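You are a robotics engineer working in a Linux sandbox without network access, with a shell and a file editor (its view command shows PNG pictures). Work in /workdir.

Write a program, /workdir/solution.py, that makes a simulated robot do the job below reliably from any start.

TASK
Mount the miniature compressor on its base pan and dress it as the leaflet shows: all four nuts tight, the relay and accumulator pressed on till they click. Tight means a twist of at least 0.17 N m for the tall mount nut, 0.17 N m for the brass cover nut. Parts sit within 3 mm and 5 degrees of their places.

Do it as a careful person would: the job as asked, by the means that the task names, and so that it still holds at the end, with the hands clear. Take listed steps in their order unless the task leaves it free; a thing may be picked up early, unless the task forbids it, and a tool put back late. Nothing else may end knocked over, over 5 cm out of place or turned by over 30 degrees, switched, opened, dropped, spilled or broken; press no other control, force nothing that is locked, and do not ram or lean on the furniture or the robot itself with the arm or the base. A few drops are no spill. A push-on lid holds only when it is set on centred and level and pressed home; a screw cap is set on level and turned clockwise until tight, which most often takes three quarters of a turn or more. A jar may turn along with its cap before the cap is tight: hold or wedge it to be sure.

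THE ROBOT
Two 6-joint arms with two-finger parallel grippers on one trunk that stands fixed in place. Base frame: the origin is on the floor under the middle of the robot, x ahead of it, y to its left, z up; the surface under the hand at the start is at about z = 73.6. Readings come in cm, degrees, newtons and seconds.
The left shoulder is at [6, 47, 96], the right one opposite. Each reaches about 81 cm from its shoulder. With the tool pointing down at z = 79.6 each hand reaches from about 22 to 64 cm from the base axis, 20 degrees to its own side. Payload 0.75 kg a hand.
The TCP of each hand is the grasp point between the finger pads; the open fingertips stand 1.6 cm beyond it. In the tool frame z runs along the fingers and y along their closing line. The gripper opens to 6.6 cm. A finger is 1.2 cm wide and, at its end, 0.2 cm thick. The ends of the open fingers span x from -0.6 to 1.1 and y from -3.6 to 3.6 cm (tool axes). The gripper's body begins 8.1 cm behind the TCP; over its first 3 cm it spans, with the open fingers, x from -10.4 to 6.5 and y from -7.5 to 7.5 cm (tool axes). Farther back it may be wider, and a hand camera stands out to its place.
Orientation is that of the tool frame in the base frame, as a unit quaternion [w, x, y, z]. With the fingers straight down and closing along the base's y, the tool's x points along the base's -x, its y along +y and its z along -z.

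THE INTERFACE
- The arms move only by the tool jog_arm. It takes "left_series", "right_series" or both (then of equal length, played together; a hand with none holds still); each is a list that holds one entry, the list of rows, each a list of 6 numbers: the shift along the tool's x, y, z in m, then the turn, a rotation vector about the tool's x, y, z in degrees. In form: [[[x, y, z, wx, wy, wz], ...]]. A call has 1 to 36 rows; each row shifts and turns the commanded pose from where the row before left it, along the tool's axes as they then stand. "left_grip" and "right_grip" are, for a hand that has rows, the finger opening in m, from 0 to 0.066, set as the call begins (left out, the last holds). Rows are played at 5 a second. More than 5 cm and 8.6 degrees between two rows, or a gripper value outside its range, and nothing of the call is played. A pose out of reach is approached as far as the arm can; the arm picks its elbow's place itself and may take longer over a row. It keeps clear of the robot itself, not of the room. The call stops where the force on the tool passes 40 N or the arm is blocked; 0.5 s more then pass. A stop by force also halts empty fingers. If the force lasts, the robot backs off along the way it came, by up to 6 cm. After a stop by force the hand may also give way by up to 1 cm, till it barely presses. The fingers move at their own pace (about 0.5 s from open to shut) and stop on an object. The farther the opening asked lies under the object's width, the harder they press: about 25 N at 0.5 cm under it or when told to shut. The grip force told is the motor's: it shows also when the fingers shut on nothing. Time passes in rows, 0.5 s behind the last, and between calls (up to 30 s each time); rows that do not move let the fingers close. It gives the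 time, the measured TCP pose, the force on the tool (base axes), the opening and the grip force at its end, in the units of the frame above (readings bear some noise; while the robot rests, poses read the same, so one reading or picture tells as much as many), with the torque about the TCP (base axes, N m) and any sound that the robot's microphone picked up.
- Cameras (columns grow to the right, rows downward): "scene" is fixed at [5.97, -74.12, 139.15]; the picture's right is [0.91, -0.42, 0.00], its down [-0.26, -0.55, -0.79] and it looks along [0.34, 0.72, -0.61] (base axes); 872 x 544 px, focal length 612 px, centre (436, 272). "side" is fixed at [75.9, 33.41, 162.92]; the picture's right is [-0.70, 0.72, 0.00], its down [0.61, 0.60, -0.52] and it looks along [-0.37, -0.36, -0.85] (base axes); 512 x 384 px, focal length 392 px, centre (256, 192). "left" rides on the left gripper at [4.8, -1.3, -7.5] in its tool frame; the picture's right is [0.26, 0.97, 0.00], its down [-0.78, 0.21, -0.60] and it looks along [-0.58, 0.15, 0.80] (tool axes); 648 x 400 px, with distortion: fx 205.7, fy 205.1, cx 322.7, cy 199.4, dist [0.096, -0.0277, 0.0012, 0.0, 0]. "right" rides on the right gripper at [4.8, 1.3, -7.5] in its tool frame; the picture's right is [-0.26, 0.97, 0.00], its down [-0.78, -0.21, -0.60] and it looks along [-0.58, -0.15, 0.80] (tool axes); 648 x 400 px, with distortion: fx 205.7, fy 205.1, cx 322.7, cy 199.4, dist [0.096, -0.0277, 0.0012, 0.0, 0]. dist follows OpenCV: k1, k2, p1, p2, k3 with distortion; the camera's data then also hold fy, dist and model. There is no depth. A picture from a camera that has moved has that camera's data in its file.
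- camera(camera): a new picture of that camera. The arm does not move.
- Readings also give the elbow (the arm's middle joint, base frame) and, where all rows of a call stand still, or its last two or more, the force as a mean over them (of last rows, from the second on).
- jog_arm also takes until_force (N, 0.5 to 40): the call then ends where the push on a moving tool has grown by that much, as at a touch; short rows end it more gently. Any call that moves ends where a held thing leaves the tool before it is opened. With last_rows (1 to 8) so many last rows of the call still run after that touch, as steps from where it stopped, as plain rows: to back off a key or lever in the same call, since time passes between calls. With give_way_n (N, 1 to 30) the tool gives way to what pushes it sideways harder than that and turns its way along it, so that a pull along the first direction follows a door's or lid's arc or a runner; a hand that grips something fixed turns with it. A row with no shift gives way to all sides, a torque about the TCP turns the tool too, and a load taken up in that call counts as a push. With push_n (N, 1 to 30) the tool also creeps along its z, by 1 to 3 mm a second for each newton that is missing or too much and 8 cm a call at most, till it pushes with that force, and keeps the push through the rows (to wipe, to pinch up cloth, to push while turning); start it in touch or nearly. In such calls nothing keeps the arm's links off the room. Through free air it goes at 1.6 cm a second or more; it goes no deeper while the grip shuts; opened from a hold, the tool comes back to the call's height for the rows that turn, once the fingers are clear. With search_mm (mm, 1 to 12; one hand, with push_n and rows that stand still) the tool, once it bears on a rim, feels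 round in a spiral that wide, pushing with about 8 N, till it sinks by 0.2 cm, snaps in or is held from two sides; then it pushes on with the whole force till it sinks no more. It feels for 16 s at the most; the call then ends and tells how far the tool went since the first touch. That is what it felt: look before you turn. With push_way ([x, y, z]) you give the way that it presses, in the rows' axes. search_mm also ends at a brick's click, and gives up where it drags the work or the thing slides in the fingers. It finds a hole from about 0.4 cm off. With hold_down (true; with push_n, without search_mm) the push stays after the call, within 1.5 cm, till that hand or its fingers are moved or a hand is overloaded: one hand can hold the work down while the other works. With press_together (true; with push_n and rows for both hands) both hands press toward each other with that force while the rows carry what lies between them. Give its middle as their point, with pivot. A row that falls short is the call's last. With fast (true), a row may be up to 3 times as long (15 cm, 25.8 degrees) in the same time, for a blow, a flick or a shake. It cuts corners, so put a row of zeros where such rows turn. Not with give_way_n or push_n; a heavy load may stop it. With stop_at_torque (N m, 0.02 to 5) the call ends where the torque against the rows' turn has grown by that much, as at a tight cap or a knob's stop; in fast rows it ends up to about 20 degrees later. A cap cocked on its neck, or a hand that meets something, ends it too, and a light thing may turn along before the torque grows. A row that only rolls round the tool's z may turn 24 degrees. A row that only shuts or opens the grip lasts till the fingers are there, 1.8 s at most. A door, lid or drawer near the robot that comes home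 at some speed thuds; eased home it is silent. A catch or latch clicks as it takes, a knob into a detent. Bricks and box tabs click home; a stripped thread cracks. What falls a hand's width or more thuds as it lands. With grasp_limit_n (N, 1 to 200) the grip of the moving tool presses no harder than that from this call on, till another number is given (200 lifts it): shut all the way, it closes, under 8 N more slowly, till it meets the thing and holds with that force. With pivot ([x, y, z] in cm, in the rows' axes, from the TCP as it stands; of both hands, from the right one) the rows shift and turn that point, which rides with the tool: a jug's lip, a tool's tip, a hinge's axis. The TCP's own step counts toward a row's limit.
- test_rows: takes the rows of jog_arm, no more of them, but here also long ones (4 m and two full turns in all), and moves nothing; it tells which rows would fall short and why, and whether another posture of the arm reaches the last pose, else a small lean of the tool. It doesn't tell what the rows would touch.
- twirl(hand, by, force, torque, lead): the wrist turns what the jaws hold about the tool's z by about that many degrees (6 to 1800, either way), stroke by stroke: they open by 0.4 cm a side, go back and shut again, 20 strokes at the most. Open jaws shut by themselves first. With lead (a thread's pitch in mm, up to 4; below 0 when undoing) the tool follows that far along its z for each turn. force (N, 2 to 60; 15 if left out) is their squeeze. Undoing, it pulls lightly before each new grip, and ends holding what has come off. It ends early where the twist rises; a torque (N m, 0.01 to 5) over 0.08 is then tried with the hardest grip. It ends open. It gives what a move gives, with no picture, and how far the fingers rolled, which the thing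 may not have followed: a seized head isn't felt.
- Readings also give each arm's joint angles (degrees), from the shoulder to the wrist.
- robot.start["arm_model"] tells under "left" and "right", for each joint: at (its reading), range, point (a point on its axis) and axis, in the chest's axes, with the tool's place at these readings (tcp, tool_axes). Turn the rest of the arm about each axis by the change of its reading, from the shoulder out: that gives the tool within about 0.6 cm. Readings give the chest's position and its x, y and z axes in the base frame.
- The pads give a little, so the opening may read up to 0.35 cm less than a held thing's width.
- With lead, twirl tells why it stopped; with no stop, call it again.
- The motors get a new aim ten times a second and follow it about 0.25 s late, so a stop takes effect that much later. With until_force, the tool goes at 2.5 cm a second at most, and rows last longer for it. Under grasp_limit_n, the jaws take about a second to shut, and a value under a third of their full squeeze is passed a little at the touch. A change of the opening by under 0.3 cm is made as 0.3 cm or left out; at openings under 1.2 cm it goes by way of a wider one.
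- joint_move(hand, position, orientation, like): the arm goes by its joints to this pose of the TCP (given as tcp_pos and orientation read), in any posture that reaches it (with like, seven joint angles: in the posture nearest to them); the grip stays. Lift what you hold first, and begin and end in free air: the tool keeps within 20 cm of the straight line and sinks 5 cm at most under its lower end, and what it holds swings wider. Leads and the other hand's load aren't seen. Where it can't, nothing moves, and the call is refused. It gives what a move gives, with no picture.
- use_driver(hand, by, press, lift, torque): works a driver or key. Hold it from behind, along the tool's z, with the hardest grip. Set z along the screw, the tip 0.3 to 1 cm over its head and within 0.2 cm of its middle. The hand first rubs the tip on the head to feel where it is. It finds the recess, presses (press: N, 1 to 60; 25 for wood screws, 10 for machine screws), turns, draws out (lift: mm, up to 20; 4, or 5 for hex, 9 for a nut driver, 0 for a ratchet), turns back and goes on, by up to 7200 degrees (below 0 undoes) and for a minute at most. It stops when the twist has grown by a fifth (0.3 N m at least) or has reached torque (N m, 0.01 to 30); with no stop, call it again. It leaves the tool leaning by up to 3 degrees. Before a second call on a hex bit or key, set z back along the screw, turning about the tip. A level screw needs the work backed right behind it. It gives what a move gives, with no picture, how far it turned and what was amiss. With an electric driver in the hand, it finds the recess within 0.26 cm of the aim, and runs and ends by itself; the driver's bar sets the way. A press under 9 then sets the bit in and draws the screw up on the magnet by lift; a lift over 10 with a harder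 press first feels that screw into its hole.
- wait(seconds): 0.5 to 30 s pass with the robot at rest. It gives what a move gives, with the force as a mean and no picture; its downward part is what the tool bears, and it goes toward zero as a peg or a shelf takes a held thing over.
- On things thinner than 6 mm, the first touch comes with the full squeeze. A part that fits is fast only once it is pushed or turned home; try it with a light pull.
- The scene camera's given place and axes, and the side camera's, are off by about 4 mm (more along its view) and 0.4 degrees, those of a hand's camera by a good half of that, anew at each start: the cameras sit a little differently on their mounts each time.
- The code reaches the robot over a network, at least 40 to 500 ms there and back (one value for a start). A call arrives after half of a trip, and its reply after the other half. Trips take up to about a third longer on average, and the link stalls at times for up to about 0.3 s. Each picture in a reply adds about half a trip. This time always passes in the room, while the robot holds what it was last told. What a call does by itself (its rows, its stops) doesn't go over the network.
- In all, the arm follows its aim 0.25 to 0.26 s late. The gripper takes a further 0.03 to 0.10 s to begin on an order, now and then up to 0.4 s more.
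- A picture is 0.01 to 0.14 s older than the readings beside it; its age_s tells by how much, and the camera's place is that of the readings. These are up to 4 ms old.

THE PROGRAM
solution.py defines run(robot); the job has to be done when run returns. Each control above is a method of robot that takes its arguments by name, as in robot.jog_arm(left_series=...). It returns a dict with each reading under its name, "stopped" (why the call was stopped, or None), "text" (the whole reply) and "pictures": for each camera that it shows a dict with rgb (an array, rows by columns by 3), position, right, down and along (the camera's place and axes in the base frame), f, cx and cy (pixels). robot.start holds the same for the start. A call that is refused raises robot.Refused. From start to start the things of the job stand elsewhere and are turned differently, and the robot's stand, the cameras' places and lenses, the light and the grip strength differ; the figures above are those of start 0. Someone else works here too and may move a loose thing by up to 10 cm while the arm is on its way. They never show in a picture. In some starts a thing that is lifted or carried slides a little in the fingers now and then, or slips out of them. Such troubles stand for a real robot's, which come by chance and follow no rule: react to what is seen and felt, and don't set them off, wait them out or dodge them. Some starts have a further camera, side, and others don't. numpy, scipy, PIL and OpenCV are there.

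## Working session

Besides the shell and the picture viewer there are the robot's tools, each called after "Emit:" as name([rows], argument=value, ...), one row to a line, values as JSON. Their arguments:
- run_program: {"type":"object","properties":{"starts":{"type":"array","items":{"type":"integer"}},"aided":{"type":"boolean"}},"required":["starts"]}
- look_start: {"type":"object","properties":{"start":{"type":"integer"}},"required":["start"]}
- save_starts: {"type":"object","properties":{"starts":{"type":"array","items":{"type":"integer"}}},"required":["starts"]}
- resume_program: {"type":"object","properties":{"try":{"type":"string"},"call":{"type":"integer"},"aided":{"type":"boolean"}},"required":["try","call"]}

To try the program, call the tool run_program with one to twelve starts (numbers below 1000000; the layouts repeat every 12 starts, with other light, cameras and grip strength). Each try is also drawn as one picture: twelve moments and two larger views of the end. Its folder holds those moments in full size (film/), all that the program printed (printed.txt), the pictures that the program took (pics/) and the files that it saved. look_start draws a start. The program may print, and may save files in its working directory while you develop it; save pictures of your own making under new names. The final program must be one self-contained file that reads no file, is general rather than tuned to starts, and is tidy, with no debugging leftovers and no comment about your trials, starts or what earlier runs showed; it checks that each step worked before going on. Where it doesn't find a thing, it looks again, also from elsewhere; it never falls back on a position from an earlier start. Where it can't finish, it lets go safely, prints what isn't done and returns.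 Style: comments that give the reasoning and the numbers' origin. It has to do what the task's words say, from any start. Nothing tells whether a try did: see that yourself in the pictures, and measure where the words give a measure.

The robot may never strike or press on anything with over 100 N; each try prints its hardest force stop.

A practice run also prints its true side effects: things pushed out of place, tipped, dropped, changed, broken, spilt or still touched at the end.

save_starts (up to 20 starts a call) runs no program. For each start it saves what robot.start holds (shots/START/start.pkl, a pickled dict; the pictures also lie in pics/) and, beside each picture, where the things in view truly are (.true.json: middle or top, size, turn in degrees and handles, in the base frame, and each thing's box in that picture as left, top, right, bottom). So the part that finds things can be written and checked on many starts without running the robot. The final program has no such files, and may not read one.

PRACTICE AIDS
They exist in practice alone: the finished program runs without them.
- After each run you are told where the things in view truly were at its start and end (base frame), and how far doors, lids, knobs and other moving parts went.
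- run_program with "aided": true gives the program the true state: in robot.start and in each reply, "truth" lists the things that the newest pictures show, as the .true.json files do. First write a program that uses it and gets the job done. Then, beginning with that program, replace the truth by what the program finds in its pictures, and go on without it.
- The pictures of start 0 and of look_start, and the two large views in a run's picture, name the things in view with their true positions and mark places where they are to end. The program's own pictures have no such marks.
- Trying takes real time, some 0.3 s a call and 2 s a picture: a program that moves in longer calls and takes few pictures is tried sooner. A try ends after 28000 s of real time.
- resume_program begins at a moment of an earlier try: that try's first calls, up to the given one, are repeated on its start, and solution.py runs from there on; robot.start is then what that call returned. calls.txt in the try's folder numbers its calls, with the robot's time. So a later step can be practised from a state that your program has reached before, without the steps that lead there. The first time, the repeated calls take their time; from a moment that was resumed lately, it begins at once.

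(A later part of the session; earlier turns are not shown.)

```bash
cd /workdir && cat src/55* src/60*
```

```text
# ---------------------------------------------------------------------------------------------
# Fitting edge models to pictures.
# ---------------------------------------------------------------------------------------------

# How far off a fit may begin: for a thing that lies flat on the board, and for any other.
SLIDING, LOOSE = [0.5, 0.5, 0.03, 0.05, 0.05, 2], [0.4, 0.4, 0.25, 8, 8, 12]
# The least support of a fit that is believed. A wrong pose seldom gets more from near.
BELIEVED = 0.33


def hidden(points, eye, solids, margin):
    """Which points lie behind one of the solids, grown by margin, as seen from eye."""
    faces, firsts = stacked(solids)
    outside = points @ faces[:, :3].T + (faces[:, 3] - margin)
    rate = faces[:, :3] @ eye + (faces[:, 3] - margin) - outside
    crossing = -outside / np.where(rate == 0, 1e-9, rate)
    enter = np.maximum.reduceat(np.where(rate < 0, crossing, 0), firsts, axis=1)
    leave = np.minimum.reduceat(np.where(rate >= 0, crossing, 1), firsts, axis=1)
    return (np.maximum(enter, 0) < np.minimum(leave, 1)).any(1)


class Sight:
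    """A view of one place in the room, with the solids that may stand in the way."""

    def __init__(self, view, centre, radius, others):
        self.view = view
        self.screens = [finger.at(view.tool) for finger in gripper(view.opening)[:2]]
        for other in others:
            start, end = apply(inverse(other.T), [centre, view.eye])
            way = end - start
            for solid in other.shape.solids:
                share = min(1.0, max(0.0, (solid.middle - start) @ way / (way @ way)))
                if norm(start + share * way - solid.middle) < solid.radius + radius * (1 - share):
                    self.screens.append(solid.at(other.T))

    def shows(self, points):
        uv = self.view.project(points)
        shown = ((uv > 4) & (uv < np.array(self.view.rgb.shape[1::-1]) - 5)).all(1)
        shown[shown] = ~hidden(points[shown], self.view.eye, self.screens, 0.06)
        return shown


class Outline:
    """The edges of a shape at pose T that show in a sight."""

    def __init__(self, sight, shape, T):
        self.view = sight.view
        eye = apply(inverse(T), self.view.eye)
        points, ways = shape.edges(eye)
        shown = sight.shows(apply(T, points))
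        shown[shown] = ~hidden(points[shown], eye, shape.solids, -0.01)
        self.own_points, self.own_ways, self.count = points[shown], ways[shown], int(shown.sum())
        self.move(T)

    def move(self, T):
        self.points = apply(T, self.own_points)
        rays = self.points - self.view.eye
        self.normals = unit(np.cross(self.own_ways @ T[:3, :3].T, rays))
        projected = self.view.project(self.points[:, None] + 0.01 * np.eye(4, 3))
        self.uv = projected[:, 3]
        self.uv_slopes = (projected[:, :3] - projected[:, 3:]) / 0.01
        # A pixel's size at each point, and that much of a step across the edge, in the picture.
        self.pixel = np.linalg.norm(rays, axis=1) / self.view.focal[0]
        self.across = np.einsum("ni,nij->nj", self.normals * self.pixel[:, None], self.uv_slopes)

    def contrast(self, shifts, tolerance):
        """For each shift of the shape, how much more edge runs along its outline than across it."""
        across = (self.across * np.maximum(0.8, tolerance / self.pixel)[:, None])[:, None].astype(np.float32)
        along = across[..., ::-1] * np.float32([1, -1])
        uv = (self.uv[:, None] + shifts @ self.uv_slopes).astype(np.float32)
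        step, slant = (cv2.transform((self.view.colours(uv + way) - self.view.colours(uv - way)) ** 2, np.ones((1, 3)))
                       for way in (across, along))
        return self.weights @ (step / (step + 6 * slant + 12 * np.sqrt(step) + 100) - 0.2)

    @property
    def weights(self):
        """Points that fall on the same pixels share their say."""
        return 1 / np.exp(-spatial.distance.cdist(self.uv, self.uv, "sqeuclidean") / 4).sum(1)

    def nearest_edges(self, reach):
        """For each point, how far along its normal the likeliest edge of the picture lies (cm),
        and how clear it is and true in direction (0 to 1)."""
        near = np.clip(reach / self.pixel, 1.2, 12)[:, None]
        offsets = np.arange(-int(3 * near.max()) - 4, int(3 * near.max()) + 5) / 2
        uv = self.uv[:, None] + offsets[:, None] * self.across[:, None]
        along = self.across[:, None, ::-1] * [0.9, -0.9]
        one, two = self.view.colours(uv - along), self.view.colours(uv + along)
        slope = np.linalg.norm(ndimage.gaussian_filter1d(one + two, 1.3, axis=1, order=1, mode="nearest"), axis=2)
        slant = np.linalg.norm(cv2.blur(one - two, (3, 1)), axis=2)[:, 1:-1] / 1.8
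        before, here, after = slope[:, :-2], slope[:, 1:-1], slope[:, 2:]
        clearness = ((here >= before) & (here > after)) * here ** 2 / (here ** 2 + 6 * slant ** 2 + 3 * here + 12)
        best = np.arange(self.count), (clearness * np.exp(-0.5 * (offsets[1:-1] / near) ** 2)).argmax(1)
        peak = (after - before)[best] / np.maximum(2 * (2 * here - before - after)[best], 1e-6)
        return (offsets[best[1] + 1] + np.clip(peak, -1, 1) / 2) * self.pixel, clearness[best]


class Fit:
    """A shape's pose in some sights. support is the share of its shown edges that the pictures
    have, gain how many edge points that is above what a wrong pose collects."""

    def __init__(self, shape, T, sights):
        self.shape, self.T, self.sights = shape, T, sights
        self.support, self.gain, self.count = 0.0, -math.inf, 0

    def outlines(self):
        outlines = [Outline(sight, self.shape, self.T) for sight in self.sights]
        return [outline for outline in outlines if outline.count >= 5]

    def search(self, reach, step, axes=np.eye(3)):
        """Try a grid of shifts, up to reach along each of the axes (columns)."""
        counts = [round(r / step) for r in reach]
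        shifts = np.array(slab(*[range(-n, n + 1) for n in counts])) * step @ axes.T
        gains = sum((outline.contrast(shifts, 0.7 * step) for outline in self.outlines()), np.zeros(len(shifts)))
        best = (gains - 1e-3 * np.linalg.norm(shifts, axis=1)).argmax()
        self.T, self.gain = shifted(self.T, shifts[best]), gains[best]
        return self

    def refine(self, spread, reach=0.25, axes=np.eye(3)):
        """Robust least squares on the distances to the pictures' edges. spread is how far the
        pose may be off beforehand: three shifts along and three turns about the axes."""
        scale = np.kron(np.eye(2), axes) * np.concatenate([spread[:3], np.radians(spread[3:])])
        moved = np.zeros(6)
        for number in range(6):
            if number in (0, 3):
                outlines = self.outlines()
                if not outlines:
                    self.support, self.gain, self.count = 0.0, -math.inf, 0
                    return self
            near = reach * 0.6 ** number
            rows = []
            for outline in outlines:
                outline.move(self.T)
                # The camera's place is known to about 0.3 mm, however many points a view has.
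                noise = np.hypot(0.5 * outline.pixel, 0.015 * math.sqrt(outline.count))
                rows.append(np.column_stack([outline.normals, np.cross(outline.points - self.T[:3, 3], outline.normals),
                                             *outline.nearest_edges(near), outline.pixel, noise]))
            rows = np.vstack(rows)
            J, (gap, clearness, pixel, noise) = rows[:, :6] @ scale, rows[:, 6:].T
            change = np.zeros(6)
            for _ in range(4):
                agreement = clearness / (1 + ((gap - J @ change) / np.maximum(0.7 * near, 0.02 + 0.6 * pixel)) ** 2)
                weighted = J.T * (agreement / noise ** 2)
                change = np.linalg.solve(weighted @ J + np.eye(6), weighted @ gap - moved)
            moved += change
            step = scale @ change
            self.T = pose(rot(np.degrees(step[3:])) @ self.T[:3, :3], self.T[:3, 3] + step[:3])
        weights = np.concatenate([outline.weights for outline in outlines])
        self.support, self.gain, self.count = np.average(agreement, weights=weights), weights @ (agreement - 0.25), len(weights)
        return self


# ---------------------------------------------------------------------------------------------
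# What is known of the room, and where a hand has space in it.
# ---------------------------------------------------------------------------------------------

# The front of the beam on which the arms stand, as test_rows shows it, with 1 cm to spare.
BEAM = np.array(slab([18.7], np.arange(-54, 54.1, 1.2), (75, 78, 81, 84.5)) + slab([16], np.arange(-54, 54.1, 2), [84.5]))


class Room:
    def __init__(self):
        self.board, self.pan, self.parts = None, None, []
        self.clutter = np.zeros((0, 3))    # points on the leaflet and on whatever else stands around
        self.workplace = None              # the pose at which the pan is to be worked on
        self.lane = np.zeros((0, 3))       # points over which the compressor is to be slid
        self.barred = []                   # tool poses on the way to which a hand has met something

    @property
    def holder(self):
        """Points round the post that is fixed to the board."""
        return apply(self.board.T, ring(1.3, 0, 8, HOLDER))

    def things(self, without=()):
        return [thing for thing in (self.board, self.pan, *self.parts) if thing and thing not in without]

    def loose(self, kind=None):
        return [part for part in self.parts if not part.parent and kind in (None, part.kind)]

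    def move(self, thing, T):
        """Note a thing's new pose, and with it that of all that is mounted on it."""
        for part in self.parts:
            if part.parent is thing:
                self.move(part, T @ inverse(thing.T) @ part.T)
        thing.T = T

    def leeway(self, points, workplace, margin=3.0):
        """How far points lie outside the pan's way to a workplace, with 1 cm to spare for its
        swerving and a margin round the workplace, where the unit would be in the gripper's way."""
        gaps = []
        for share in np.linspace(0, 1, 9):
            own = apply(inverse(between(self.pan.T, workplace, share)), points)[..., :2]
            gaps.append(np.linalg.norm(np.maximum(np.abs(own) - PAN_HALF, 0), axis=-1) - (margin if share == 1 else 1))
        return np.min(gaps, axis=0)

    def over_pan(self, points):
        return (np.abs(apply(inverse(self.pan.T), points)[..., :2]) < PAN_HALF).all(-1)

    def ground(self, points):
        """The height under these points of the pan's floor, the board or the table."""
        own = apply(inverse(self.board.T), points)
        above = -BOARD_THICKNESS * (np.abs(own[..., :2]) > BOARD_HALF).any(-1)
        return np.asarray(points)[..., 2] - own[..., 2] + np.where(self.over_pan(points), PAN_FLOOR, above)

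    def taken(self, point, margin):
        """Whether a known thing fills the place."""
        return (np.linalg.norm((self.clutter - point)[:, :2], axis=1).min(initial=9) < 1.2
                or any((solid.faces @ [*apply(inverse(thing.T), point), 1]).max() < margin
                       for thing in self.things() for solid in thing.shape.solids))

    def sights(self, views, thing, centre=None, radius=None):
        centre = thing.at if centre is None else centre
        radius = radius or np.linalg.norm(thing.shape.skin, axis=1).max()
        return [Sight(view, centre, radius, self.things([thing])) for view in views]


class Space:
    """The free space for a hand, as the room stands now."""

    def __init__(self, room, without=()):
        self.room = room
        self.points = np.vstack([BEAM, room.clutter] + [apply(thing.T, thing.shape.skin) for thing in room.things(without)])

    def clearance(self, T, opening, load=()):
        """The least distance from everything of the hand and of further solids in the tool frame."""
        solids, own = [*gripper(opening), *load], apply(inverse(T), self.points)
        corners = apply(T, np.vstack([solid.corners for solid in solids]))
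        firsts = np.cumsum([0] + [len(solid.corners) for solid in solids])
        heights = corners[:, 2] - self.room.ground(corners)
        # Plain things such as cloth give no spots, so over the rest of the table the hand's body keeps 4 cm higher.
        body = slice(firsts[2], firsts[6])
        places = apply(inverse(self.room.board.T), corners[body])[:, :2]
        heights[body] -= 4 * ((np.abs(places) > BOARD_HALF + 3).any(1) & (places[:, 0] > -BOARD_HALF[0] - 3))
        gaps = np.minimum(distances(solids, own[(np.abs(own - [-2, 0, -6]) < [16, 13, 20]).all(1)]),
                          np.minimum.reduceat(heights, firsts[:-1]))
        gaps[2:6] -= 0.3    # the body is known less well than the fingers
        return gaps.min()


def strain(arm, T):
    """How awkward a tool pose is for an arm: 0 well inside the joints' ranges, infinite out of reach."""
    true, q = arm.chain.solve(inverse(arm.base) @ T), arm.joints_for(T)
    true[4] = q[4]    # the robot plans its rows by the readings, so the wrist has to be bent in these
    if (true < JOINT_LOW).any() or (true > JOINT_HIGH).any():
        return math.inf
    slack = np.minimum(q - JOINT_LOW, JOINT_HIGH - q)
    return float((np.clip(1 - slack / 20, 0, 1) ** 2).sum()) + 0.3 * (q[5] / 170) ** 2 + (q[3] / 120) ** 2


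def opening_for(kind, hold, slack=1.4):
    return min(FULLY_OPEN, kind.width(hold) + slack)


def backed_off(tool, distance):
    """The tool drawn back along its fingers and a little upward."""
    return shifted(tool, distance * unit(UP - 2 * tool[:3, 2]))


class Stance:
    """A pose of a part, with the best tool pose and its cost for each arm and each hold. The
    tool must also reach the pose that is rise cm higher, and have room to back off. passing tells
    that the part may not stay here."""

    def __init__(self, kind, T, space, arms, rise=2.0, most_lean=56, slack=1.4, extra_cost=lambda arm, tool: 0,
                 passing=False):
        if len(kind.spins) > 1 and abs(T[2, 2]) < 0.99:
            level = unit(np.cross(UP, T[:3, 2]))
            T = pose(np.column_stack([np.cross(level, T[:3, 2]), level, T[:3, 2]]), T[:3, 3])
        self.kind, self.T, self.space, self.arms, self.passing = kind, T, space, arms, passing
        self.rise, self.most_lean, self.slack, self.extra_cost = rise, most_lean, slack, extra_cost

    def best_tool(self, arm, hold, leniency=0.0):
        """(cost, tool pose) for one way of holding the part. A part that is already in the hand
        is never held quite as planned, so the tool may then lean by leniency degrees more, and use
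        up the few millimetres of reach and of clearance that a plan keeps in reserve."""
        if len(self.kind.spins) > 1 and abs(hold[1, 2]) < 0.7:
            hold = hold @ pose(rot_z(heading(hold[1]) - 90))
        options = []
        for tool in self.T @ np.array(self.kind.spins) @ inverse(hold):
            lean = math.degrees(math.acos(max(-1.0, min(1.0, -tool[2, 2]))))
            # The fingers close nearly level, or one of them would meet the ground first.
            if lean <= self.most_lean + leniency and abs(tool[2, 1]) < 0.45:
                cost = strain(arm, tool)
                if cost < math.inf:
                    reserve = 0 if leniency else 0.8 * tool[:3, 2] * [1, 1, 0]
                    cost = max(strain(arm, shifted(tool, rise * UP + reserve)) for rise in (0, self.rise)) + self.extra_cost(arm, tool)
                    cost += 0.6 * arm.overreach(tool) if self.kind is COMPRESSOR else 0
                    cost += 5 * sum(norm((tool - T)[:3, 3]) < 2 and norm(rotvec(inverse(T) @ tool)) < 15 for T in self.space.room.barred)
                    options.append((cost + (lean / 50) ** 2 + 2 * abs(tool[2, 1]), tool))
        best, opening = (math.inf, None), opening_for(self.kind, hold, self.slack)
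        for cost, tool in sorted(options, key=lambda option: option[0]):
            if cost >= best[0]:
                break
            gap = self.space.clearance(tool, opening, gripper(min(opening, self.kind.width(hold)))[:2])
            cost += 8 * max(0.0, 0.4 - gap) if gap > (-0.2 if leniency else 0.05) else math.inf
            if cost < best[0] and self.space.clearance(backed_off(tool, 0.6 * self.kind.standoff), opening) > min(gap, 0) - 0.1:
                best = cost, tool
        return best

    def costs(self):
        return np.array([[self.best_tool(arm, hold)[0] for hold in self.kind.holds] for arm in self.arms])


def cheapest_route(start, goals, stops):
    """The first leg (arm, hold, stance) of the cheapest way from start to one of the goals,
    setting the part down and taking it anew at any of the stops. None if there is none."""
    def leg(a, b):
        costs = a.costs + b.costs
        arm, hold = np.unravel_index(costs.argmin(), costs.shape)
        return 1.5 + costs.min(), (a.arms[arm], a.kind.holds[hold], b)

    to_go = dict.fromkeys(goals, 0.0)
    for _ in range(3):
        for stop in stops:
            if stop not in goals:
                to_go[stop] = min(leg(stop, other)[0] + rest for other, rest in to_go.items())
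    cost, first = min(((leg(start, other)[0] + rest, leg(start, other)[1]) for other, rest in to_go.items()),
                      key=lambda option: option[0], default=(math.inf, None))
    return first if cost < math.inf else None
```

```bash
cd /workdir && cat src/65*
```

```text
# ---------------------------------------------------------------------------------------------
# Finding the kit in calibrated views.
# ---------------------------------------------------------------------------------------------

def plane_grid(T, half_x, half_y, step):
    """Points in the xy plane of T, as an array with x along its rows and y along its columns."""
    x, y = np.meshgrid(np.arange(-half_x, half_x + step / 2, step), np.arange(-half_y, half_y + step / 2, step))
    return apply(T, np.dstack([x, y, 0 * x]))


def seen_colours(view, points):
    """The colours that a view has at a grid of points; NaN where it does not show them."""
    uv = view.project(points).astype(np.float32)
    shown = cv2.remap(view.free_mask(), uv, None, cv2.INTER_NEAREST)
    return np.where(shown[..., None], view.colours(uv), np.float32("nan"))


def middle_layer(layers):
    """The median over the layers that are not NaN."""
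    layers = np.sort(layers, axis=0)
    return np.take_along_axis(layers, (~np.isnan(layers)).sum(0, keepdims=True) // 2, axis=0)[0]


def find_rectangles(views, T, half_area, half, yaws):
    """Poses, in the xy plane of T, of the six rectangles that stand out most in the same way on all
    their sides. The median of all views laid on that plane is a picture from straight above."""
    step = 0.4
    points = plane_grid(T, *half_area, step)
    picture = np.log(middle_layer([seen_colours(view, points) for view in views]) + 10)
    picture -= 0.7 * picture.mean(2, keepdims=True)    # shadows change brightness more than hue
    size, sides = picture.shape[1::-1], np.round(np.divide(half, step)).astype(int)
    found = []
    for yaw in yaws:
        turn = cv2.getRotationMatrix2D((size[0] / 2, size[1] / 2), yaw, 1)
        turned = cv2.warpAffine(picture, turn, size, borderValue=[math.nan] * 3)
        steps = []
        for axis, along in ((1, 0), (0, 1)):
            slope = cv2.GaussianBlur(np.nan_to_num(np.gradient(turned, axis=axis)), (0, 0), 1)
            slope /= np.linalg.norm(slope, axis=2, keepdims=True) + 0.03
            slope = ndimage.uniform_filter1d(slope, 2 * sides[axis], axis=along, mode="constant")
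            steps += [side * np.roll(slope, side * sides[along], axis) for side in (-1, 1)]
        agreeing = (np.array(steps) * unit(sum(steps))).sum(3)
        score = agreeing.mean(0) + agreeing.min(0)
        for row, column in np.argwhere((score == ndimage.maximum_filter(score, 15)) & (score > 0.6 * score.max())):
            middle = cv2.invertAffineTransform(turn) @ [column, row, 1] * step - half_area
            found.append((score[row, column], T @ pose(rot_z(yaw), [*middle, 0])))
    best = []
    for _, T in sorted(found, key=lambda option: -option[0]):
        if len(best) < 6 and all(norm((T - other)[:3, 3]) > 2.5 or angle(T[:3, 0], other[:3, 0]) > 7 for other in best):
            best.append(T)
    return best


def best_thing(fits, name):
    fit = max(fits, key=lambda fit: fit.support)
    log(name, fit.T[:3, 3], heading(fit.T[:3, 0]), fit.support)
    if fit.support < BELIEVED:
        raise Trouble("the %s was not found" % name)
    return Thing(fit.shape, fit.T)


def find_board(views, spots):
    """The kit board. Most spots at table height lie on the kit, about 1.3 cm above the board."""
    heights = spots[(spots[:, 2] > 55) & (spots[:, 2] < 90), 2]
    height = heights[(np.abs(heights - heights[:, None]) < 1.5).sum(0).argmax()] - 1.3
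    sights, spread = [Sight(view, None, None, []) for view in views], [1, 1, 1, 0.3, 0.3, 2]
    rectangles = find_rectangles(views, pose(None, [52, 0, height]), (44, 66), BOARD_HALF, np.arange(-36, 37, 1.5))
    return best_thing((Fit(BOARD, shifted(T, rise * UP), sights).search((1.2, 1.2, 0), 0.3).refine(spread, 0.5).refine(spread, 0.25)
                       for T in rectangles for rise in (-1.2, -0.3, 0.6)), "kit board")


def find_pan(room, views):
    """The base pan, by the nearly square patch of bright floor that its coil leaves free."""
    sights = [Sight(view, None, None, []) for view in views]
    rectangles = find_rectangles(views, room.board.T @ pose(None, PAN_RIM * UP), (28, 40), (9.2, 10), range(-90, 90, 3))
    return best_thing((Fit(PAN, T @ pose(rot_z(yaw)) @ pose(None, [0, 1.5, -PAN_RIM]), sights).search((1.2, 1.2, 0), 0.3)
                       .refine(SLIDING, 0.4).refine(SLIDING, 0.2) for T in rectangles for yaw in (0, 90, 180, 270)), "base pan")


def find_blobs(room, views):
    """(place, tint) of whatever differs from its surroundings on all sides, on and round the
    board, the clearest first. A tint is brightness, redness and blueness against the board's."""
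    step, layers = 0.3, []
    points = plane_grid(room.board.T, *(BOARD_HALF + 15), step)[:, 30:]    # the table ends 5 cm before the board
    bare = np.abs(room.ground(points) - points[..., 2]) < 0.1
    points[..., 2] = ndimage.gaussian_filter(room.ground(points), 3) + 1.1
    for view in views:
        layer = np.log(seen_colours(view, points) + 8)
        sample = layer[bare & ~np.isnan(layer[..., 0])]
        if len(sample) > 1500:
            layers.append(layer - np.percentile(sample, 60, axis=0).astype(np.float32))
    red, green, blue = cv2.split(cv2.GaussianBlur(np.nan_to_num(middle_layer(layers)), (0, 0), 0.7))
    tints = np.dstack([(red + green + blue) / 3, red - green, blue - green])
    middles = cv2.medianBlur(tints, 5)
    found = []
    for radii in (range(3, 8), range(6, 14)):
        contrast = np.min([np.max([np.linalg.norm((np.roll(tints, np.round(r * way[:2]).astype(int), (0, 1)) - middles)
                                                  * np.float32([1, 2.5, 2.5]), axis=2) for r in radii], axis=0)
                           for way in ring(1, 0, 12)], axis=0)
        contrast = cv2.GaussianBlur(contrast, (0, 0), radii[0] / 2)
        peaks = np.argwhere((contrast == ndimage.maximum_filter(contrast, 7)) & (contrast > 0.04))
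        found += [(contrast[i, j], points[i, j], middles[i, j]) for i, j in peaks]
    blobs = []
    for _, place, tint in sorted(found, key=lambda blob: -blob[0]):
        if all(norm(place - other) > 1.2 for other, _ in blobs):
            blobs.append((place, tint))
    return blobs


# For each kind: how many the kit has, its usual tint, and how far the tint strays with the light.
KIT = {COMPRESSOR: (1, (-1.3, 0.03, 0.04), (1.1, 0.35, 0.2)),
       BUSH: (3, (-0.7, 0.71, -0.09), (0.6, 0.3, 0.2)),
       RELAY: (1, (-0.5, -0.35, 0.57), (0.6, 0.3, 0.25)),
       BRASS_NUT: (1, (-0.35, 0.08, -0.5), (0.8, 0.2, 0.4)),
       ACCUMULATOR: (1, (-1.2, -0.05, 0.11), (0.8, 0.12, 0.12)),
       MOUNT: (3, (-1.3, -0.04, 0.11), (0.8, 0.12, 0.12)),
       TALL_NUT: (3, (-0.4, -0.05, 0.03), (0.8, 0.1, 0.16)),
       COVER: (1, (-0.6, -0.05, 0.09), (0.9, 0.1, 0.14)),
       PROTECTOR: (1, (-0.1, -0.01, 0.0), (0.6, 0.08, 0.12))}
# These are alike in size and tint, so that from afar one may be taken for another.
PALE_KINDS = (TALL_NUT, BRASS_NUT, PROTECTOR)


def rests(room, kind, place, reach, yaw_step):
    """The ways in which a part may rest near a place: on an end, on its side, or tipped over the
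    board's edge."""
    board, poses, flips = room.board.T, [], (0,) if kind.rubber else (0, 180)
    around = room.ground(place + ring(reach + 0.3, 0))
    for level in [around.mean()] if np.ptp(around) < 0.4 else [around.min(), around.max()]:
        under = pose(board[:3, :3], [*place[:2], level])
        poses += [under @ pose(rot_x(flip), -kind.foot) for flip in flips]
        poses += [under @ pose(rot_z(yaw) @ rot_y(90), kind.radius * UP) for yaw in range(0, 360, yaw_step)]
    own = apply(inverse(board), place)
    for axis in np.flatnonzero(np.abs(np.abs(own[:2]) - BOARD_HALF - kind.radius / 2) < kind.radius / 2 + reach):
        tilt = math.asin(BOARD_THICKNESS / (1.45 * kind.radius))
        R = board[:3, :3] @ rot(np.cross(UP, np.eye(3)[axis]) * math.copysign(math.degrees(tilt), own[axis]))
        rise = kind.radius * math.sin(tilt) - kind.foot[2] * math.cos(tilt) - BOARD_THICKNESS - own[2]
        poses += [pose(R @ rot_x(flip), place + rise * UP) for flip in flips]
    return poses


def fit_part(room, kind, place, reach, sights):
    """The best fit of a part, however it rests, within reach of a place."""
    def refined(fits):
        fits = sorted(fits, key=lambda fit: -fit.gain)[:4]
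        return max((fit.refine(LOOSE, 0.2) for fit in fits), key=lambda fit: fit.gain)

    best = refined(Fit(kind.shape, T, sights).search((reach, reach, 0), max(0.18, reach / 6))
                   for T in rests(room, kind, place, reach, 24))
    if not kind.rubber:
        best = refined(Fit(kind.shape, best.T @ pose(rot_x(flip)), sights).search((0.1, 0.1, 0.6), 0.1, best.T[:3, :3])
                       for flip in (0, 180))
    return best.refine(LOOSE, 0.15)


def tell_ends_apart(fit):
    """The protector's ends hardly differ in outline, but its metal base is 15 % bluer than its body.
    Standing, it is upright unless that shows at its top."""
    def blueness(z):
        points, colours = apply(fit.T, ring(PROTECTOR.radius, z, 24)), []
        for sight in fit.sights:
            facing = (unit(points - points.mean(0)) * unit(sight.view.eye - points)).sum(1) > 0.4
            colours += list(sight.view.colours(sight.view.project(points)[None])[0, facing & sight.shows(points)])
        return np.median([math.log((blue + 8) / (red + 8)) for red, _, blue in colours]) if len(colours) > 4 else math.nan

    if fit.T[2, 2] < -0.5:
        fit.T = fit.T @ pose(rot_x(180))
    if blueness(0.8) - blueness(0) > 0.07:
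        fit.T = fit.T @ pose(rot_x(180))
    fit.refine(LOOSE, 0.15)


def fit_compressor(core):
    """How the compressor is turned: the feet tell it but for thirds of a turn, the socket which."""
    fit = max((Fit(COMPRESSOR.shape, core.T @ pose(rot_z(yaw)), core.sights[:5]).search((0, 0, 0), 0.4)
               for yaw in range(0, 360, 5)), key=lambda fit: fit.gain)
    return max((Fit(COMPRESSOR.shape, fit.T @ pose(rot_z(yaw)), core.sights).refine([0.3, 0.3, 0.3, 2, 2, 4], 0.3)
                for yaw in (0, 120, 240)), key=lambda fit: fit.gain)


def nearest_sights(room, kind, place, views, part=None):
    """The nearest views that would show a part at a place."""
    sights = room.sights(sorted(views, key=lambda view: norm(view.eye - place))[:13], part, place, 2 * kind.radius + 2)
    return [sight for sight in sights if sight.shows(place + ring(kind.radius, 0.5, 6)).sum() >= 4][:6]


def recognise(room, kind, place, views):
    """The best fit of a kind of part near a blob. A quick search comes first and rules most
    blobs out."""
    sights = nearest_sights(room, kind, place, views)
    reach, shape = 1.3 * kind.radius, CORE if kind is COMPRESSOR else kind.shape
    poses = [T for T in rests(room, kind, place, reach, 72) if T[2, 2] > (0.8 if kind.radius > 2 else -0.5)]
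    fit = max((Fit(shape, T, sights[:3]).search((reach, reach, 0), max(0.28, reach / 8)) for T in poses),
              key=lambda fit: fit.gain)
    fit = Fit(shape, fit.T, sights).refine(LOOSE, 0.35)
    if fit.support < 0.22:
        return fit
    return fit_compressor(fit) if kind is COMPRESSOR else fit_part(room, kind, fit.T[:3, 3], 0.7, sights)


def find_parts(room, views, refuted=()):
    """Add to the room the parts of the kit that it lacks. A clear fit is taken at once, a faint
    one only if no blob gives a better one and a closer look has not yet refuted it."""
    blobs = find_blobs(room, views)
    for kind, (count, usual, stray) in KIT.items():
        faint = []

        def lacking():
            return count - sum(part.kind is kind for part in room.parts)

        def add(fit):
            if lacking() and not room.taken(apply(fit.T, kind.middle), 0.4):
                room.parts.append(Thing(kind.shape, fit.T, kind))
                log("found", kind.name, apply(inverse(room.board.T), fit.T[:3, 3]), angle(fit.T[:3, 2], UP), fit.gain, fit.support, len(fit.sights), "tried", len(faint), max([0.0] + [f.support for f in faint if norm(f.T[:3, 3] - fit.T[:3, 3]) > 2]))

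        for place, tint in blobs:
            if lacking() and (np.abs(tint - usual) < stray).all() and not room.taken(place, 0.2):
                fit = recognise(room, kind, place, views)
                if fit.support > 0.5 and fit.gain > 20 and len(fit.sights) >= 4:
                    add(fit)
                elif len(fit.sights) >= 2:
                    faint.append(fit)
        for fit in sorted(faint, key=lambda fit: -fit.gain):
            if fit.support > (0.15 if refuted else 0.25) and all(norm(fit.T[:3, 3] - place) > 1.5 for place in refuted):
                add(fit)


def find_clutter(room, spots):
    """Points on what stands round the board: clusters of spots, and the whole sheet of the
    leaflet, taken as the plane that holds the most spots behind the board."""
    own = apply(inverse(room.board.T), spots)
    own = own[(own[:, 2] > 0.5) & (np.abs(own) < [70, 80, 45]).all(1) & (np.abs(own[:, :2]) > BOARD_HALF + [5, 8]).any(1)
              & (own[:, 0] > -BOARD_HALF[0])]
    points = [own[spatial.cKDTree(own).query(own, 3)[0][:, 2] < 3]]
    behind, sheet = own[(own[:, 0] > BOARD_HALF[0]) & (np.abs(own[:, 1]) < BOARD_HALF[1])], []
    for a, b, c in np.random.default_rng(0).choice(behind, (200, 3)) if len(behind) else []:
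        normal = unit(np.cross(b - a, c - a))
        near = behind[np.abs((behind - a) @ normal) < 0.5]
        if abs(normal[0]) > 0.5 and len(near) > len(sheet):
            sheet = near
    if len(sheet) >= 12:
        normal = np.linalg.svd(sheet - sheet.mean(0), full_matrices=False)[2][2]
        level = unit(np.cross(UP, normal))
        frame = pose(np.column_stack([level, np.cross(normal, level), normal]), sheet.mean(0))
        low, high = np.percentile(apply(inverse(frame), sheet), [1, 99], axis=0)
        # The print ends up to 4 cm short of the sheet's edges.
        points.append(plane_grid(frame @ pose(None, (low + high) / 2), *((high - low)[:2] / 2 + 4), 1.5).reshape(-1, 3))
        log("leaflet", len(sheet), len(behind), len(points[0]), normal, points[1].min(0), points[1].max(0))
    return apply(room.board.T, np.vstack(points))
```

```bash
cd /workdir && cat src/70*
```

```text
# ---------------------------------------------------------------------------------------------
# Going about the room, looking at things, taking them and setting them down.
# ---------------------------------------------------------------------------------------------

# Joint angles that hold a hand high and to its own side, out of the other's way.
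PARK = np.array([-10.0, -15.0, 100.0, 0.0, 95.0, 0.0])
# Joint angles from which a hand's camera overlooks the table from 20 cm or more above it. Every
# joint varies among them, so that the calibration can tell the joints' errors apart.
OUTLOOKS = np.array([[25, -10, 105, 0, 80, 20], [15, -5, 115, 22, 48, 65], [45, 19, 71, -15, 100, 124],
                     [45, 16, 88, 20, 52, 75], [55, 28, 52, -8, 108, 45], [58, 27, 74, -32, 88, 15],
                     [26, 18, 79, 18, 95, -55], [52, 14, 80, -15, 62, -75], [55, 10, 104, -45, 66, -105],
                     [35, -15, 122, 5, 40, -145]], float)


def joint_line(a, b):
    """Rows from one posture to another, at about 15 cm a second."""
    count = math.ceil(np.abs((b - a) / [3.0, 3.0, 4.0, 5.0, 5.0, 7.0]).max())
    return [a + share * (b - a) for share in eased(count)]


class Hands:
    def __init__(self, robot):
        self.robot, self.room = robot, Room()
        self.arms = [Arm(robot, hand) for hand in HANDS]
        self.stock_taken = True    # false once something has fallen or may have been pushed

    def other(self, arm):
        return self.arms[arm is self.arms[0]]

    def nearer_arm(self, place):
        return min(self.arms, key=lambda arm: norm(place - arm.chain.shoulder))

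    # Going about

    def way_to(self, arm, goal):
        """Joint readings along the lowest arch to the goal that keeps clear of everything. Low,
        because a part may slip from the fingers. Its ends may be close to things; the clearance
        has to grow with the distance from them."""
        space = Space(self.room, [arm.held])
        load = [solid.at(arm.hold) for solid in arm.held.shape.solids] if arm.held else []
        ends = [arm.tool, arm.tool_at(goal)]
        gaps = [space.clearance(end, arm.opening, load) for end in ends]

        def lack(q):
            T = arm.tool_at(q)
            needs = [0.7 * gap - 0.1 + 0.2 * norm((T - end)[:2, 3]) + 0.01 * norm(rotvec(inverse(end) @ T))
                     for end, gap in zip(ends, gaps)]
            gap = space.clearance(T, arm.opening, load)
            return min(1.5 + arm.weight / 10, *needs) - gap if gap > min(0.3, *gaps) - 0.2 else math.inf

        def line(a, b):
            return joint_line(a, b) if np.abs(b - a).max() > 0.3 else []

        def raised(end, height, slant):
            way = UP + slant * unit((arm.chain.shoulder - end[:3, 3]) * [1, 1, 0])
            return np.clip(arm.joints_for(shifted(end, way * max(0.0, height - end[2, 3]))), JOINT_LOW - 3, JOINT_HIGH + 3)

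        narrow = []
        for slants, lift in itertools.product(((0, 0), (0, 0.6), (0.6, 0), (0.6, 0.6)), (0, 2, 4, 7, 10, 14, 19, 25)):
            up, down = (raised(end, lift + min(ends[0][2, 3], ends[1][2, 3]), slant) for end, slant in zip(ends, slants))
            rising, way = line(arm.q, up), line(up, down) + line(down, goal)
            narrow.append((max(map(lack, rising * bool(slants[0]) + way), default=0), rising + way or [goal]))
            if narrow[-1][0] <= 0:
                break
        lacking, way = min(narrow, key=lambda option: option[0])
        if lacking == math.inf:
            self.room.barred.append(ends[1])
            raise Trouble("there is no free way for the %s hand" % arm.hand)
        return way

    def go(self, arm, way, **options):
        arm.follow(way, **options)
        if arm.stopped:
            arm.lift(4)
            self.stock_taken = False
            raise Trouble("the %s hand was stopped on its way" % arm.hand)

    def park(self, arm):
        if np.abs(arm.q - PARK).max() > 5:
            self.go(arm, self.way_to(arm, PARK))

    def travel(self, arm, T):
        self.park(self.other(arm))
        self.go(arm, self.way_to(arm, np.clip(arm.joints_for(T), JOINT_LOW - 4, JOINT_HIGH + 3)))

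    # Looking

    def survey(self):
        """Pictures of the whole table, from one hand after the other. Both begin and end parked."""
        views = []
        for arm in self.arms:
            for outlook in OUTLOOKS:
                self.go(arm, joint_line(arm.q, outlook) + [outlook] * 2, opening=FULLY_OPEN)
                views.append(arm.look())
            self.go(arm, joint_line(arm.q, PARK))
        return views

    def explore(self):
        """Calibrate the arms and find everything."""
        for arm in self.arms:
            arm.restate(PARK)
        room, views = Room(), self.survey()
        features = [Features(view) for view in views]
        for gate in (8, 1, 0.4):
            spots = calibrate(self.arms, features, gate)
        room.board = find_board(views, spots)
        room.pan = find_pan(room, views)
        room.clutter = find_clutter(room, spots)
        find_parts(room, views)
        self.room = room

    def take_stock(self):
        """Look over the table again, and find anew whatever is no longer in its place. Returns the views."""
        room = self.room
        for arm in self.arms:
            self.park(arm)
        views = self.survey()
        fit = self.refit(room.pan, views, [1, 1, 0.05, 0.1, 0.1, 3], 1.5)
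        room.move(room.pan, (fit if fit.support > BELIEVED else find_pan(room, views)).T)
        for part in room.loose():
            if Fit(part.shape, part.T, nearest_sights(room, part.kind, part.at, views, part)).refine(LOOSE).support < BELIEVED:
                room.parts.remove(part)
        find_parts(room, views)
        self.stock_taken = True
        return views

    def viewpoints(self, arm, centre, distance, subject):
        """(strain, tool pose, line of sight) for poses from which this hand's camera sees centre."""
        space, options = Space(self.room), []
        screens = [solid.at(thing.T) for thing in self.room.things([subject]) for solid in thing.shape.solids]
        outward = rot_z(heading(centre - arm.chain.shoulder))
        for lean, roll, off_axis in itertools.product((0, 25, 50), range(-135, 136, 45), (5, 30)):
            R = outward @ rot_y(180 - lean) @ rot_z(roll)
            sight = R @ rot_y(-off_axis)[:, 2]
            eye = centre - distance * sight
            tool = pose(R, eye - R @ arm.mount[:3, 3])
            cost = strain(arm, tool)
            if (cost < math.inf and sight[2] < -0.45 and space.clearance(tool, FULLY_OPEN) > 1.5
                    and not (subject and hidden((centre - subject.kind.radius * sight)[None], eye, screens, 0.0)[0])):
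                options.append((cost, tool, sight))
        return options

    def look_round(self, centre, subject=None, count=3, distance=15.0, arm=None):
        """Pictures of a place from sides as different as the hand can reach."""
        arm = arm or self.nearer_arm(centre)
        options = []
        for farther in (0, 2, 5, 9, 16):
            options += self.viewpoints(arm, centre, distance + farther, subject)
            # Lines of sight that scatter by 0.25 radians give the depth well enough.
            if len(options) >= count + 2 and (farther > 5 or norm(np.std([option[2] for option in options], axis=0)) > 0.25):
                break
        chosen = max(itertools.combinations(options[::1 + len(options) // 22], min(count, len(options))),
                     key=lambda group: min((norm(a[2] - b[2]) for a, b in itertools.combinations(group, 2)), default=0)
                     - 0.05 * sum(option[0] for option in group))
        tools, views = [option[1] for option in chosen], []
        while tools:
            tools.sort(key=lambda tool: -np.abs(arm.joints_for(tool) - arm.q).sum())
            self.travel(arm, tools.pop())
            if arm.opening < FULLY_OPEN - 0.3:
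                arm.set_opening(FULLY_OPEN)
            views.append(arm.look())
        return views

    def refit(self, thing, views, spread, reach=0.45, axes=np.eye(3)):
        """A thing's fit near where it is thought to be. Other edges may mimic its own, so a fit
        farther off has to be clearly the better one."""
        sights = self.room.sights(views, thing)
        fit = Fit(thing.shape, thing.T, sights).refine(spread, 0.15, axes)
        moved = Fit(thing.shape, thing.T, sights).search(np.minimum(reach, 2 * np.array(spread[:3])), 0.15, axes)
        distance = norm(moved.T[:3, 3] - thing.at)
        if distance and moved.refine(spread, max(0.15, reach / 4), axes).support > fit.support + 0.07 * distance / reach:
            fit = moved
        log("  refit", thing.kind.name if thing.kind else "pan", (fit.T[:3, 3] - thing.at) @ axes, rotvec(fit.T[:3, :3] @ thing.T[:3, :3].T) @ axes, fit.support, fit.count, snap(fit))
        return fit

    def inspect(self, part):
        """Look at a loose part from near, to know just how it rests. Returns whether it is there."""
        kind, place = part.kind, apply(part.T, part.kind.middle)
        views = self.look_round(place, part, 4, min(21, 11.5 + 1.5 * kind.span))
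        sights = self.room.sights(views, part)
        if kind is COMPRESSOR:
            fit = fit_compressor(Fit(CORE, part.T, sights).search((0.9, 0.9, 0), 0.3).refine(LOOSE))
        else:
            fit = max(fit_part(self.room, kind, place, 0.9, sights), Fit(part.shape, part.T, sights).refine(LOOSE),
                      key=lambda fit: fit.gain)
        log("INSPECT", kind.name, fit.T[:3, 3], fit.T[:3, 3] - part.at, angle(fit.T[:3, 2], UP), fit.support, fit.gain, snap(fit), keep(self, part, views), truth(self, kind, fit.T[:3, 3]))
        # Chrome mirrors the board and shows few of its edges, so they are counted rather than their share.
        if fit.gain < 11 or (kind in PALE_KINDS and fit.support < 0.5 and any(
                fit_part(self.room, rival, place, 0.9, sights).support > fit.support + 0.1 for rival in PALE_KINDS)):
            return False
        if kind is PROTECTOR:
            tell_ends_apart(fit)
        # What stands nearly flat stands quite flat.
        flat = self.room.board.axis * np.sign(fit.T[2, 2])
        part.T = pose(swing(fit.T[:3, 2], flat) @ fit.T[:3, :3], fit.T[:3, 3]) if angle(fit.T[:3, 2], flat) < 7 else fit.T
        return True

    def locate(self, kind, part=None):
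        """A loose part of a kind, seen from near: the given one, unless it is gone."""
        views, refuted = None, []
        for _ in range(8):
            part = part or min(self.room.loose(kind), key=lambda part: norm(part.at - self.room.pan.at), default=None)
            if part and self.inspect(part):
                return part
            if part:
                self.room.parts.remove(part)
            if not views:
                views = self.take_stock()
            elif part:
                refuted.append(part.at)
                find_parts(self.room, views, refuted)
            else:
                break
            part = None
        raise Trouble("no loose %s was found" % kind.name)

    def has_lost(self, arm):
        arm.pause(6)
        return arm.opening < 0.5

    def check_grip(self, arm):
        # The pads give by 1 to 2 mm.
        if abs(arm.opening + 0.15 - arm.held.kind.width(arm.hold)) > 0.45:
            raise Trouble("the %s is not in the fingers" % arm.held.kind.name)

    def check_hold(self, arm):
        """See how the part sits in the fingers, since it may slide at any time. Returns the view."""
        self.check_grip(arm)
        part, view = arm.held, arm.look()
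        part.T = view.tool @ arm.hold
        fit = self.refit(part, [view], [0.3, 0.05, 0.3, 2, 8, 2], 0.6, view.tool[:3, :3])
        if fit.support < BELIEVED:
            raise Trouble("the %s does not sit in the fingers as it should" % part.kind.name)
        # One picture misjudges the part's distance by up to 2 mm and its tilt by up to 5 degrees.
        # So while nothing has slid, these are kept as the part was taken.
        sight, shift = unit(part.at - view.eye), fit.T[:3, 3] - part.at
        slid = norm(np.cross(shift, sight)) > 0.15 or angle(fit.T[:3, 2], part.axis) > 6
        if not slid:
            arm.depth_error = shift @ sight
        part.T = pose((fit if slid or part.kind is COMPRESSOR else part).T[:3, :3], fit.T[:3, 3] - arm.depth_error * sight)
        arm.hold = inverse(view.tool) @ part.T
        log("  hold", slid, part.at, angle(part.axis, UP), truth(self, part.kind, part.at))
        return view

    # Taking and setting down

    def close_in(self, arm, tool, standoff):
        """Bring the open fingers round a thing, correcting once half way in."""
        arm.glide(backed_off(tool, 0.55 * standoff), 0.8)
        if arm.settle(backed_off(tool, 0.55 * standoff), within=0.2, within_height=0.4):
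            arm.glide(shifted(tool, 0.1 * UP), 0.5)
            if arm.settle(tool, within=0.1, within_height=0.15):
                log("  take miss", arm.miss(tool))
                return
        arm.glide(backed_off(tool, standoff), 0.8)
        self.room.barred.append(tool)
        raise Trouble("the %s hand does not get to its grip" % arm.hand)

    def plan_slide(self, arm, part, nearer):
        """(way, the loose parts on it) by which to slide the compressor so much nearer to an arm. Its
        lane is then kept free."""
        room, options = self.room, []
        outline = apply(part.T, part.shape.skin)
        inward = nearer * unit((arm.chain.shoulder - part.at) * [1, 1, 0])

        def meets(lane, points):
            before, passing = (spatial.cKDTree(own[:, :2]).query(points[:, :2])[0].min() for own in (outline, lane))
            return passing < min(1.1, before - 0.1)

        for aslant in range(-40, 41, 10):
            way = rot_z(aslant) @ inward / math.cos(math.radians(aslant))
            lane = np.vstack([outline + share * way for share in np.linspace(0, 1, 12)])
            met = [thing for thing in room.things([part, room.board]) if meets(lane, apply(thing.T, thing.shape.skin))]
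            on_board = not nearer or (np.abs(apply(inverse(room.board.T), part.at + way)[:2]) < BOARD_HALF - BODY_RADIUS).all()
            if on_board and not meets(lane, room.holder) and all(thing in room.loose() for thing in met):
                crowding = -min(0, room.leeway(outline + way, room.workplace).min() + 1.5)
                options.append((norm(way) + 10 * len(met) + 20 * crowding, way, met, lane))
        if not options:
            raise Trouble("the compressor stands too far out to be lifted")
        _, way, met, room.lane = min(options, key=lambda option: option[0])
        return way, met

    def take(self, arm, part, stance, hold):
        kind, tool = part.kind, stance.best_tool(arm, hold)[1]
        grip = inverse(part.T) @ tool
        arm.set_opening(opening_for(kind, hold))
        self.travel(arm, backed_off(tool, kind.standoff))
        fit = self.refit(part, [arm.look()], [0.3, 0.3, 0.03, 0.3, 0.3, 2])
        if fit.support < BELIEVED or norm(fit.T[:3, 3] - part.at) > 0.8:
            raise Trouble("the %s is not where it was" % kind.name)
        slide = self.plan_slide(arm, part, arm.overreach(tool))[0] if kind is COMPRESSOR else np.zeros(3)
        part.T = fit.T
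        self.close_in(arm, part.T @ grip, kind.standoff)
        arm.hold, arm.depth_error = inverse(arm.tool) @ part.T, 0.0
        arm.hold[1, 3] = 0.0
        arm.squeeze(8 if kind.rubber else FULL_GRIP)
        if norm(slide) > 0.5:
            arm.glide(shifted(arm.tool, slide + UP), 0.4, shifted(arm.tool, UP), free=False)
            log("  slid", slide, arm.miss(tool), arm.overreach(arm.tool), arm.force)
        arm.held = part
        arm.lift(2.0)
        self.check_hold(arm)

    def let_go(self, arm, slack=1.4):
        """Open the fingers and draw them back."""
        part, tool = arm.held, arm.tool
        part.T, arm.held = tool @ arm.hold, None
        arm.rest()
        arm.set_opening(min(FULLY_OPEN, arm.opening + 0.15 + slack))
        arm.glide(backed_off(tool, part.kind.standoff), 0.6)

    def set_down(self, arm, stance):
        arm.held.stopovers.append(stance.T)
        tool = stance.best_tool(arm, arm.hold, 10)[1]
        if tool is None:
            raise Trouble("the %s has turned in the fingers" % arm.held.kind.name)
        self.travel(arm, shifted(tool, 2.0 * UP))
        arm.glide(shifted(tool, 0.7 * UP), 0.5)
        height = arm.lower(tool, PAD, 0.05 if arm.held.kind.rubber else -0.3)
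        log("  set down", height)
        self.let_go(arm)

    def free_spots(self, part, passing):
        """Places with room round them, on the board or on the table by its left end: some that both
        hands reach, and some near each. A part that is only passing may also stand in the pan, or where
        the pan or the compressor are to go."""
        room, span = self.room, part.kind.span
        own = np.array(slab(np.arange(-12, 12.1, 1.5), np.arange(-33, 48.1, 1.5), [0]))
        on_board = (np.abs(own[:, :2]) < BOARD_HALF - min(span, 4) - 1).all(1)
        spots = apply(room.board.T, own)
        spots[:, 2] = room.ground(spots)
        points = [room.clutter, room.holder] + [apply(thing.T, thing.shape.skin) for thing in room.things([part, room.board])]
        if not passing and room.loose(COMPRESSOR) not in ([], [part]):
            points.append(room.lane)
        free = spatial.cKDTree(np.vstack(points)[:, :2]).query(spots[:, :2])[0] - span
        if not passing:
            free = np.minimum(free, room.leeway(spots, room.workplace) + 1.2 - span)
        usable = (free > 1.5) & (on_board | (own[:, 1] > BOARD_HALF[1] + span + 3))
        reaches = np.array([np.linalg.norm((spots - arm.chain.shoulder)[:, :2], axis=1) for arm in self.arms])
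        chosen = []
        for reach in (reaches.max(0), *reaches):
            # The arms are handiest from 40 to 54 cm before their shoulders.
            worth = np.where(usable, np.minimum(free, 5.0) + 1.5 * on_board - 0.5 * np.maximum(0, np.abs(reach - 47) - 7), -np.inf)
            for _ in range(3):
                for spot in chosen:
                    worth[np.linalg.norm(spots - spot, axis=1) < 4] = -np.inf
                if worth.max() > -np.inf:
                    chosen.append(spots[worth.argmax()])
        return chosen

    def stops(self, part, lying, passing):
        """Stances in which a part can be set down on its way. The accumulator cannot stand."""
        kind, space = part.kind, Space(self.room, [part])
        if lying:
            rests = [pose(rot_z(yaw) @ rot_y(90), kind.radius * UP) for yaw in range(0, 360, 45) if kind.radius < 2]
        elif kind is COMPRESSOR:
            rests = [pose(rot_z(yaw)) for yaw in range(0, 360, 30)]
        else:
            flips = (0, 180) if part.axis[2] < -0.5 and not kind.rubber else (0,)
            rests = [pose(rot_x(flip), -kind.foot) for flip in flips if kind is not ACCUMULATOR]

        def stop(T):
            # A part that has been here before did not get on from here.
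            visits = sum(norm((T - U)[:3, 3]) < 2.5 and angle(T[:3, 2], U[:3, 2]) < 20 for U in part.stopovers)
            # It never lands quite as planned, so more reach is asked than taking it needs.
            return Stance(kind, T, space, self.arms, 3.5, 53, extra_cost=lambda arm, tool: 2 * visits, passing=passing)

        return [stop(pose(self.room.board.T[:3, :3], spot) @ rest) for spot in self.free_spots(part, passing) for rest in rests]

    def next_leg(self, part, goals=None):
        """(start, arm, hold, end) of the next move toward one of the goals; without goals, toward any
        spot where it can stay. None if there is none. A part is laid on its side, where it may roll,
        only if nothing else will do."""
        start = Stance(part.kind, part.T, Space(self.room, [part]), self.arms)
        stops, lasting = [], []
        for lying, passing in itertools.product((False, True), repeat=2):
            more = self.stops(part, lying, passing)
            stops, lasting = stops + more, lasting + more * (not passing)
            leg = cheapest_route(start, goals or lasting, stops)
            if leg:
                log("LEG", part.kind.name, part.at, leg[0].hand, leg[1][:3, 2], "goal" if leg[2] in (goals or ()) else "stop", leg[2].T[:3, 3], leg[2].T[:3, 2], "cpu", time.process_time())
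                return (start, *leg)
        return None

    def open_leg(self, part, goals=None):
        """The next leg. If another part stands in its way, that is moved instead, and None returned."""
        leg = self.next_leg(part, goals)
        if not leg:
            return self.make_room(part)
        start, arm, hold, _ = leg
        tool = start.best_tool(arm, hold)[1]
        if part.kind is COMPRESSOR:
            for other in self.plan_slide(arm, part, arm.overreach(tool))[1]:
                return self.put_aside(self.locate(other.kind, other))
        return leg

    def put_aside(self, part):
        """Carry a part to where it can stay."""
        for _ in range(5):
            leg = self.open_leg(part)
            if not leg:
                return
            start, arm, hold, stop = leg
            self.take(arm, part, start, hold)
            self.set_down(arm, stop)
            if not stop.passing:
                return
            part = self.locate(part.kind, part)

    def make_room(self, part):
        """Move away the nearest neighbour of a part that the fingers cannot get at."""
        for other in sorted(self.room.loose(), key=lambda other: norm(other.at - part.at) - other.kind.span):
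            if other is not part and norm(other.at - part.at) < other.kind.span + part.kind.span + 5 and self.next_leg(other):
                return self.put_aside(self.locate(other.kind, other))
        raise Trouble("the fingers cannot get at the %s" % part.kind.name)

    def empty_hand(self, arm):
        """After trouble: put down what the hand still holds."""
        part = arm.held
        if part and self.has_lost(arm):
            self.room.parts.remove(part)
            arm.held, self.stock_taken = None, False
            arm.lift(part.kind.standoff)
        elif part:
            def cost(stop):
                own, tool = stop.best_tool(arm, arm.hold, 10)
                return own if tool is None else own + arm.weight * max(0.0, arm.overreach(arm.tool) - arm.overreach(tool))

            for lying, passing in itertools.product((False, True), repeat=2):
                stop = min(self.stops(part, lying, passing), key=cost, default=None)
                if stop and cost(stop) < math.inf:
                    return self.set_down(arm, stop)
            # It cannot rest as it is held, so it is let go just above the board and found again.
            spot = min(self.free_spots(part, False), key=lambda spot: abs(norm(spot - arm.chain.shoulder) - 52))
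            tool = pose(rot_z(heading(spot - arm.chain.shoulder)) @ rot_y(180), spot + 2 * UP)
            self.travel(arm, shifted(tool, (part.kind.span + 3) * UP))
            arm.lower(tool, PAD, -0.4)
            self.let_go(arm)
```

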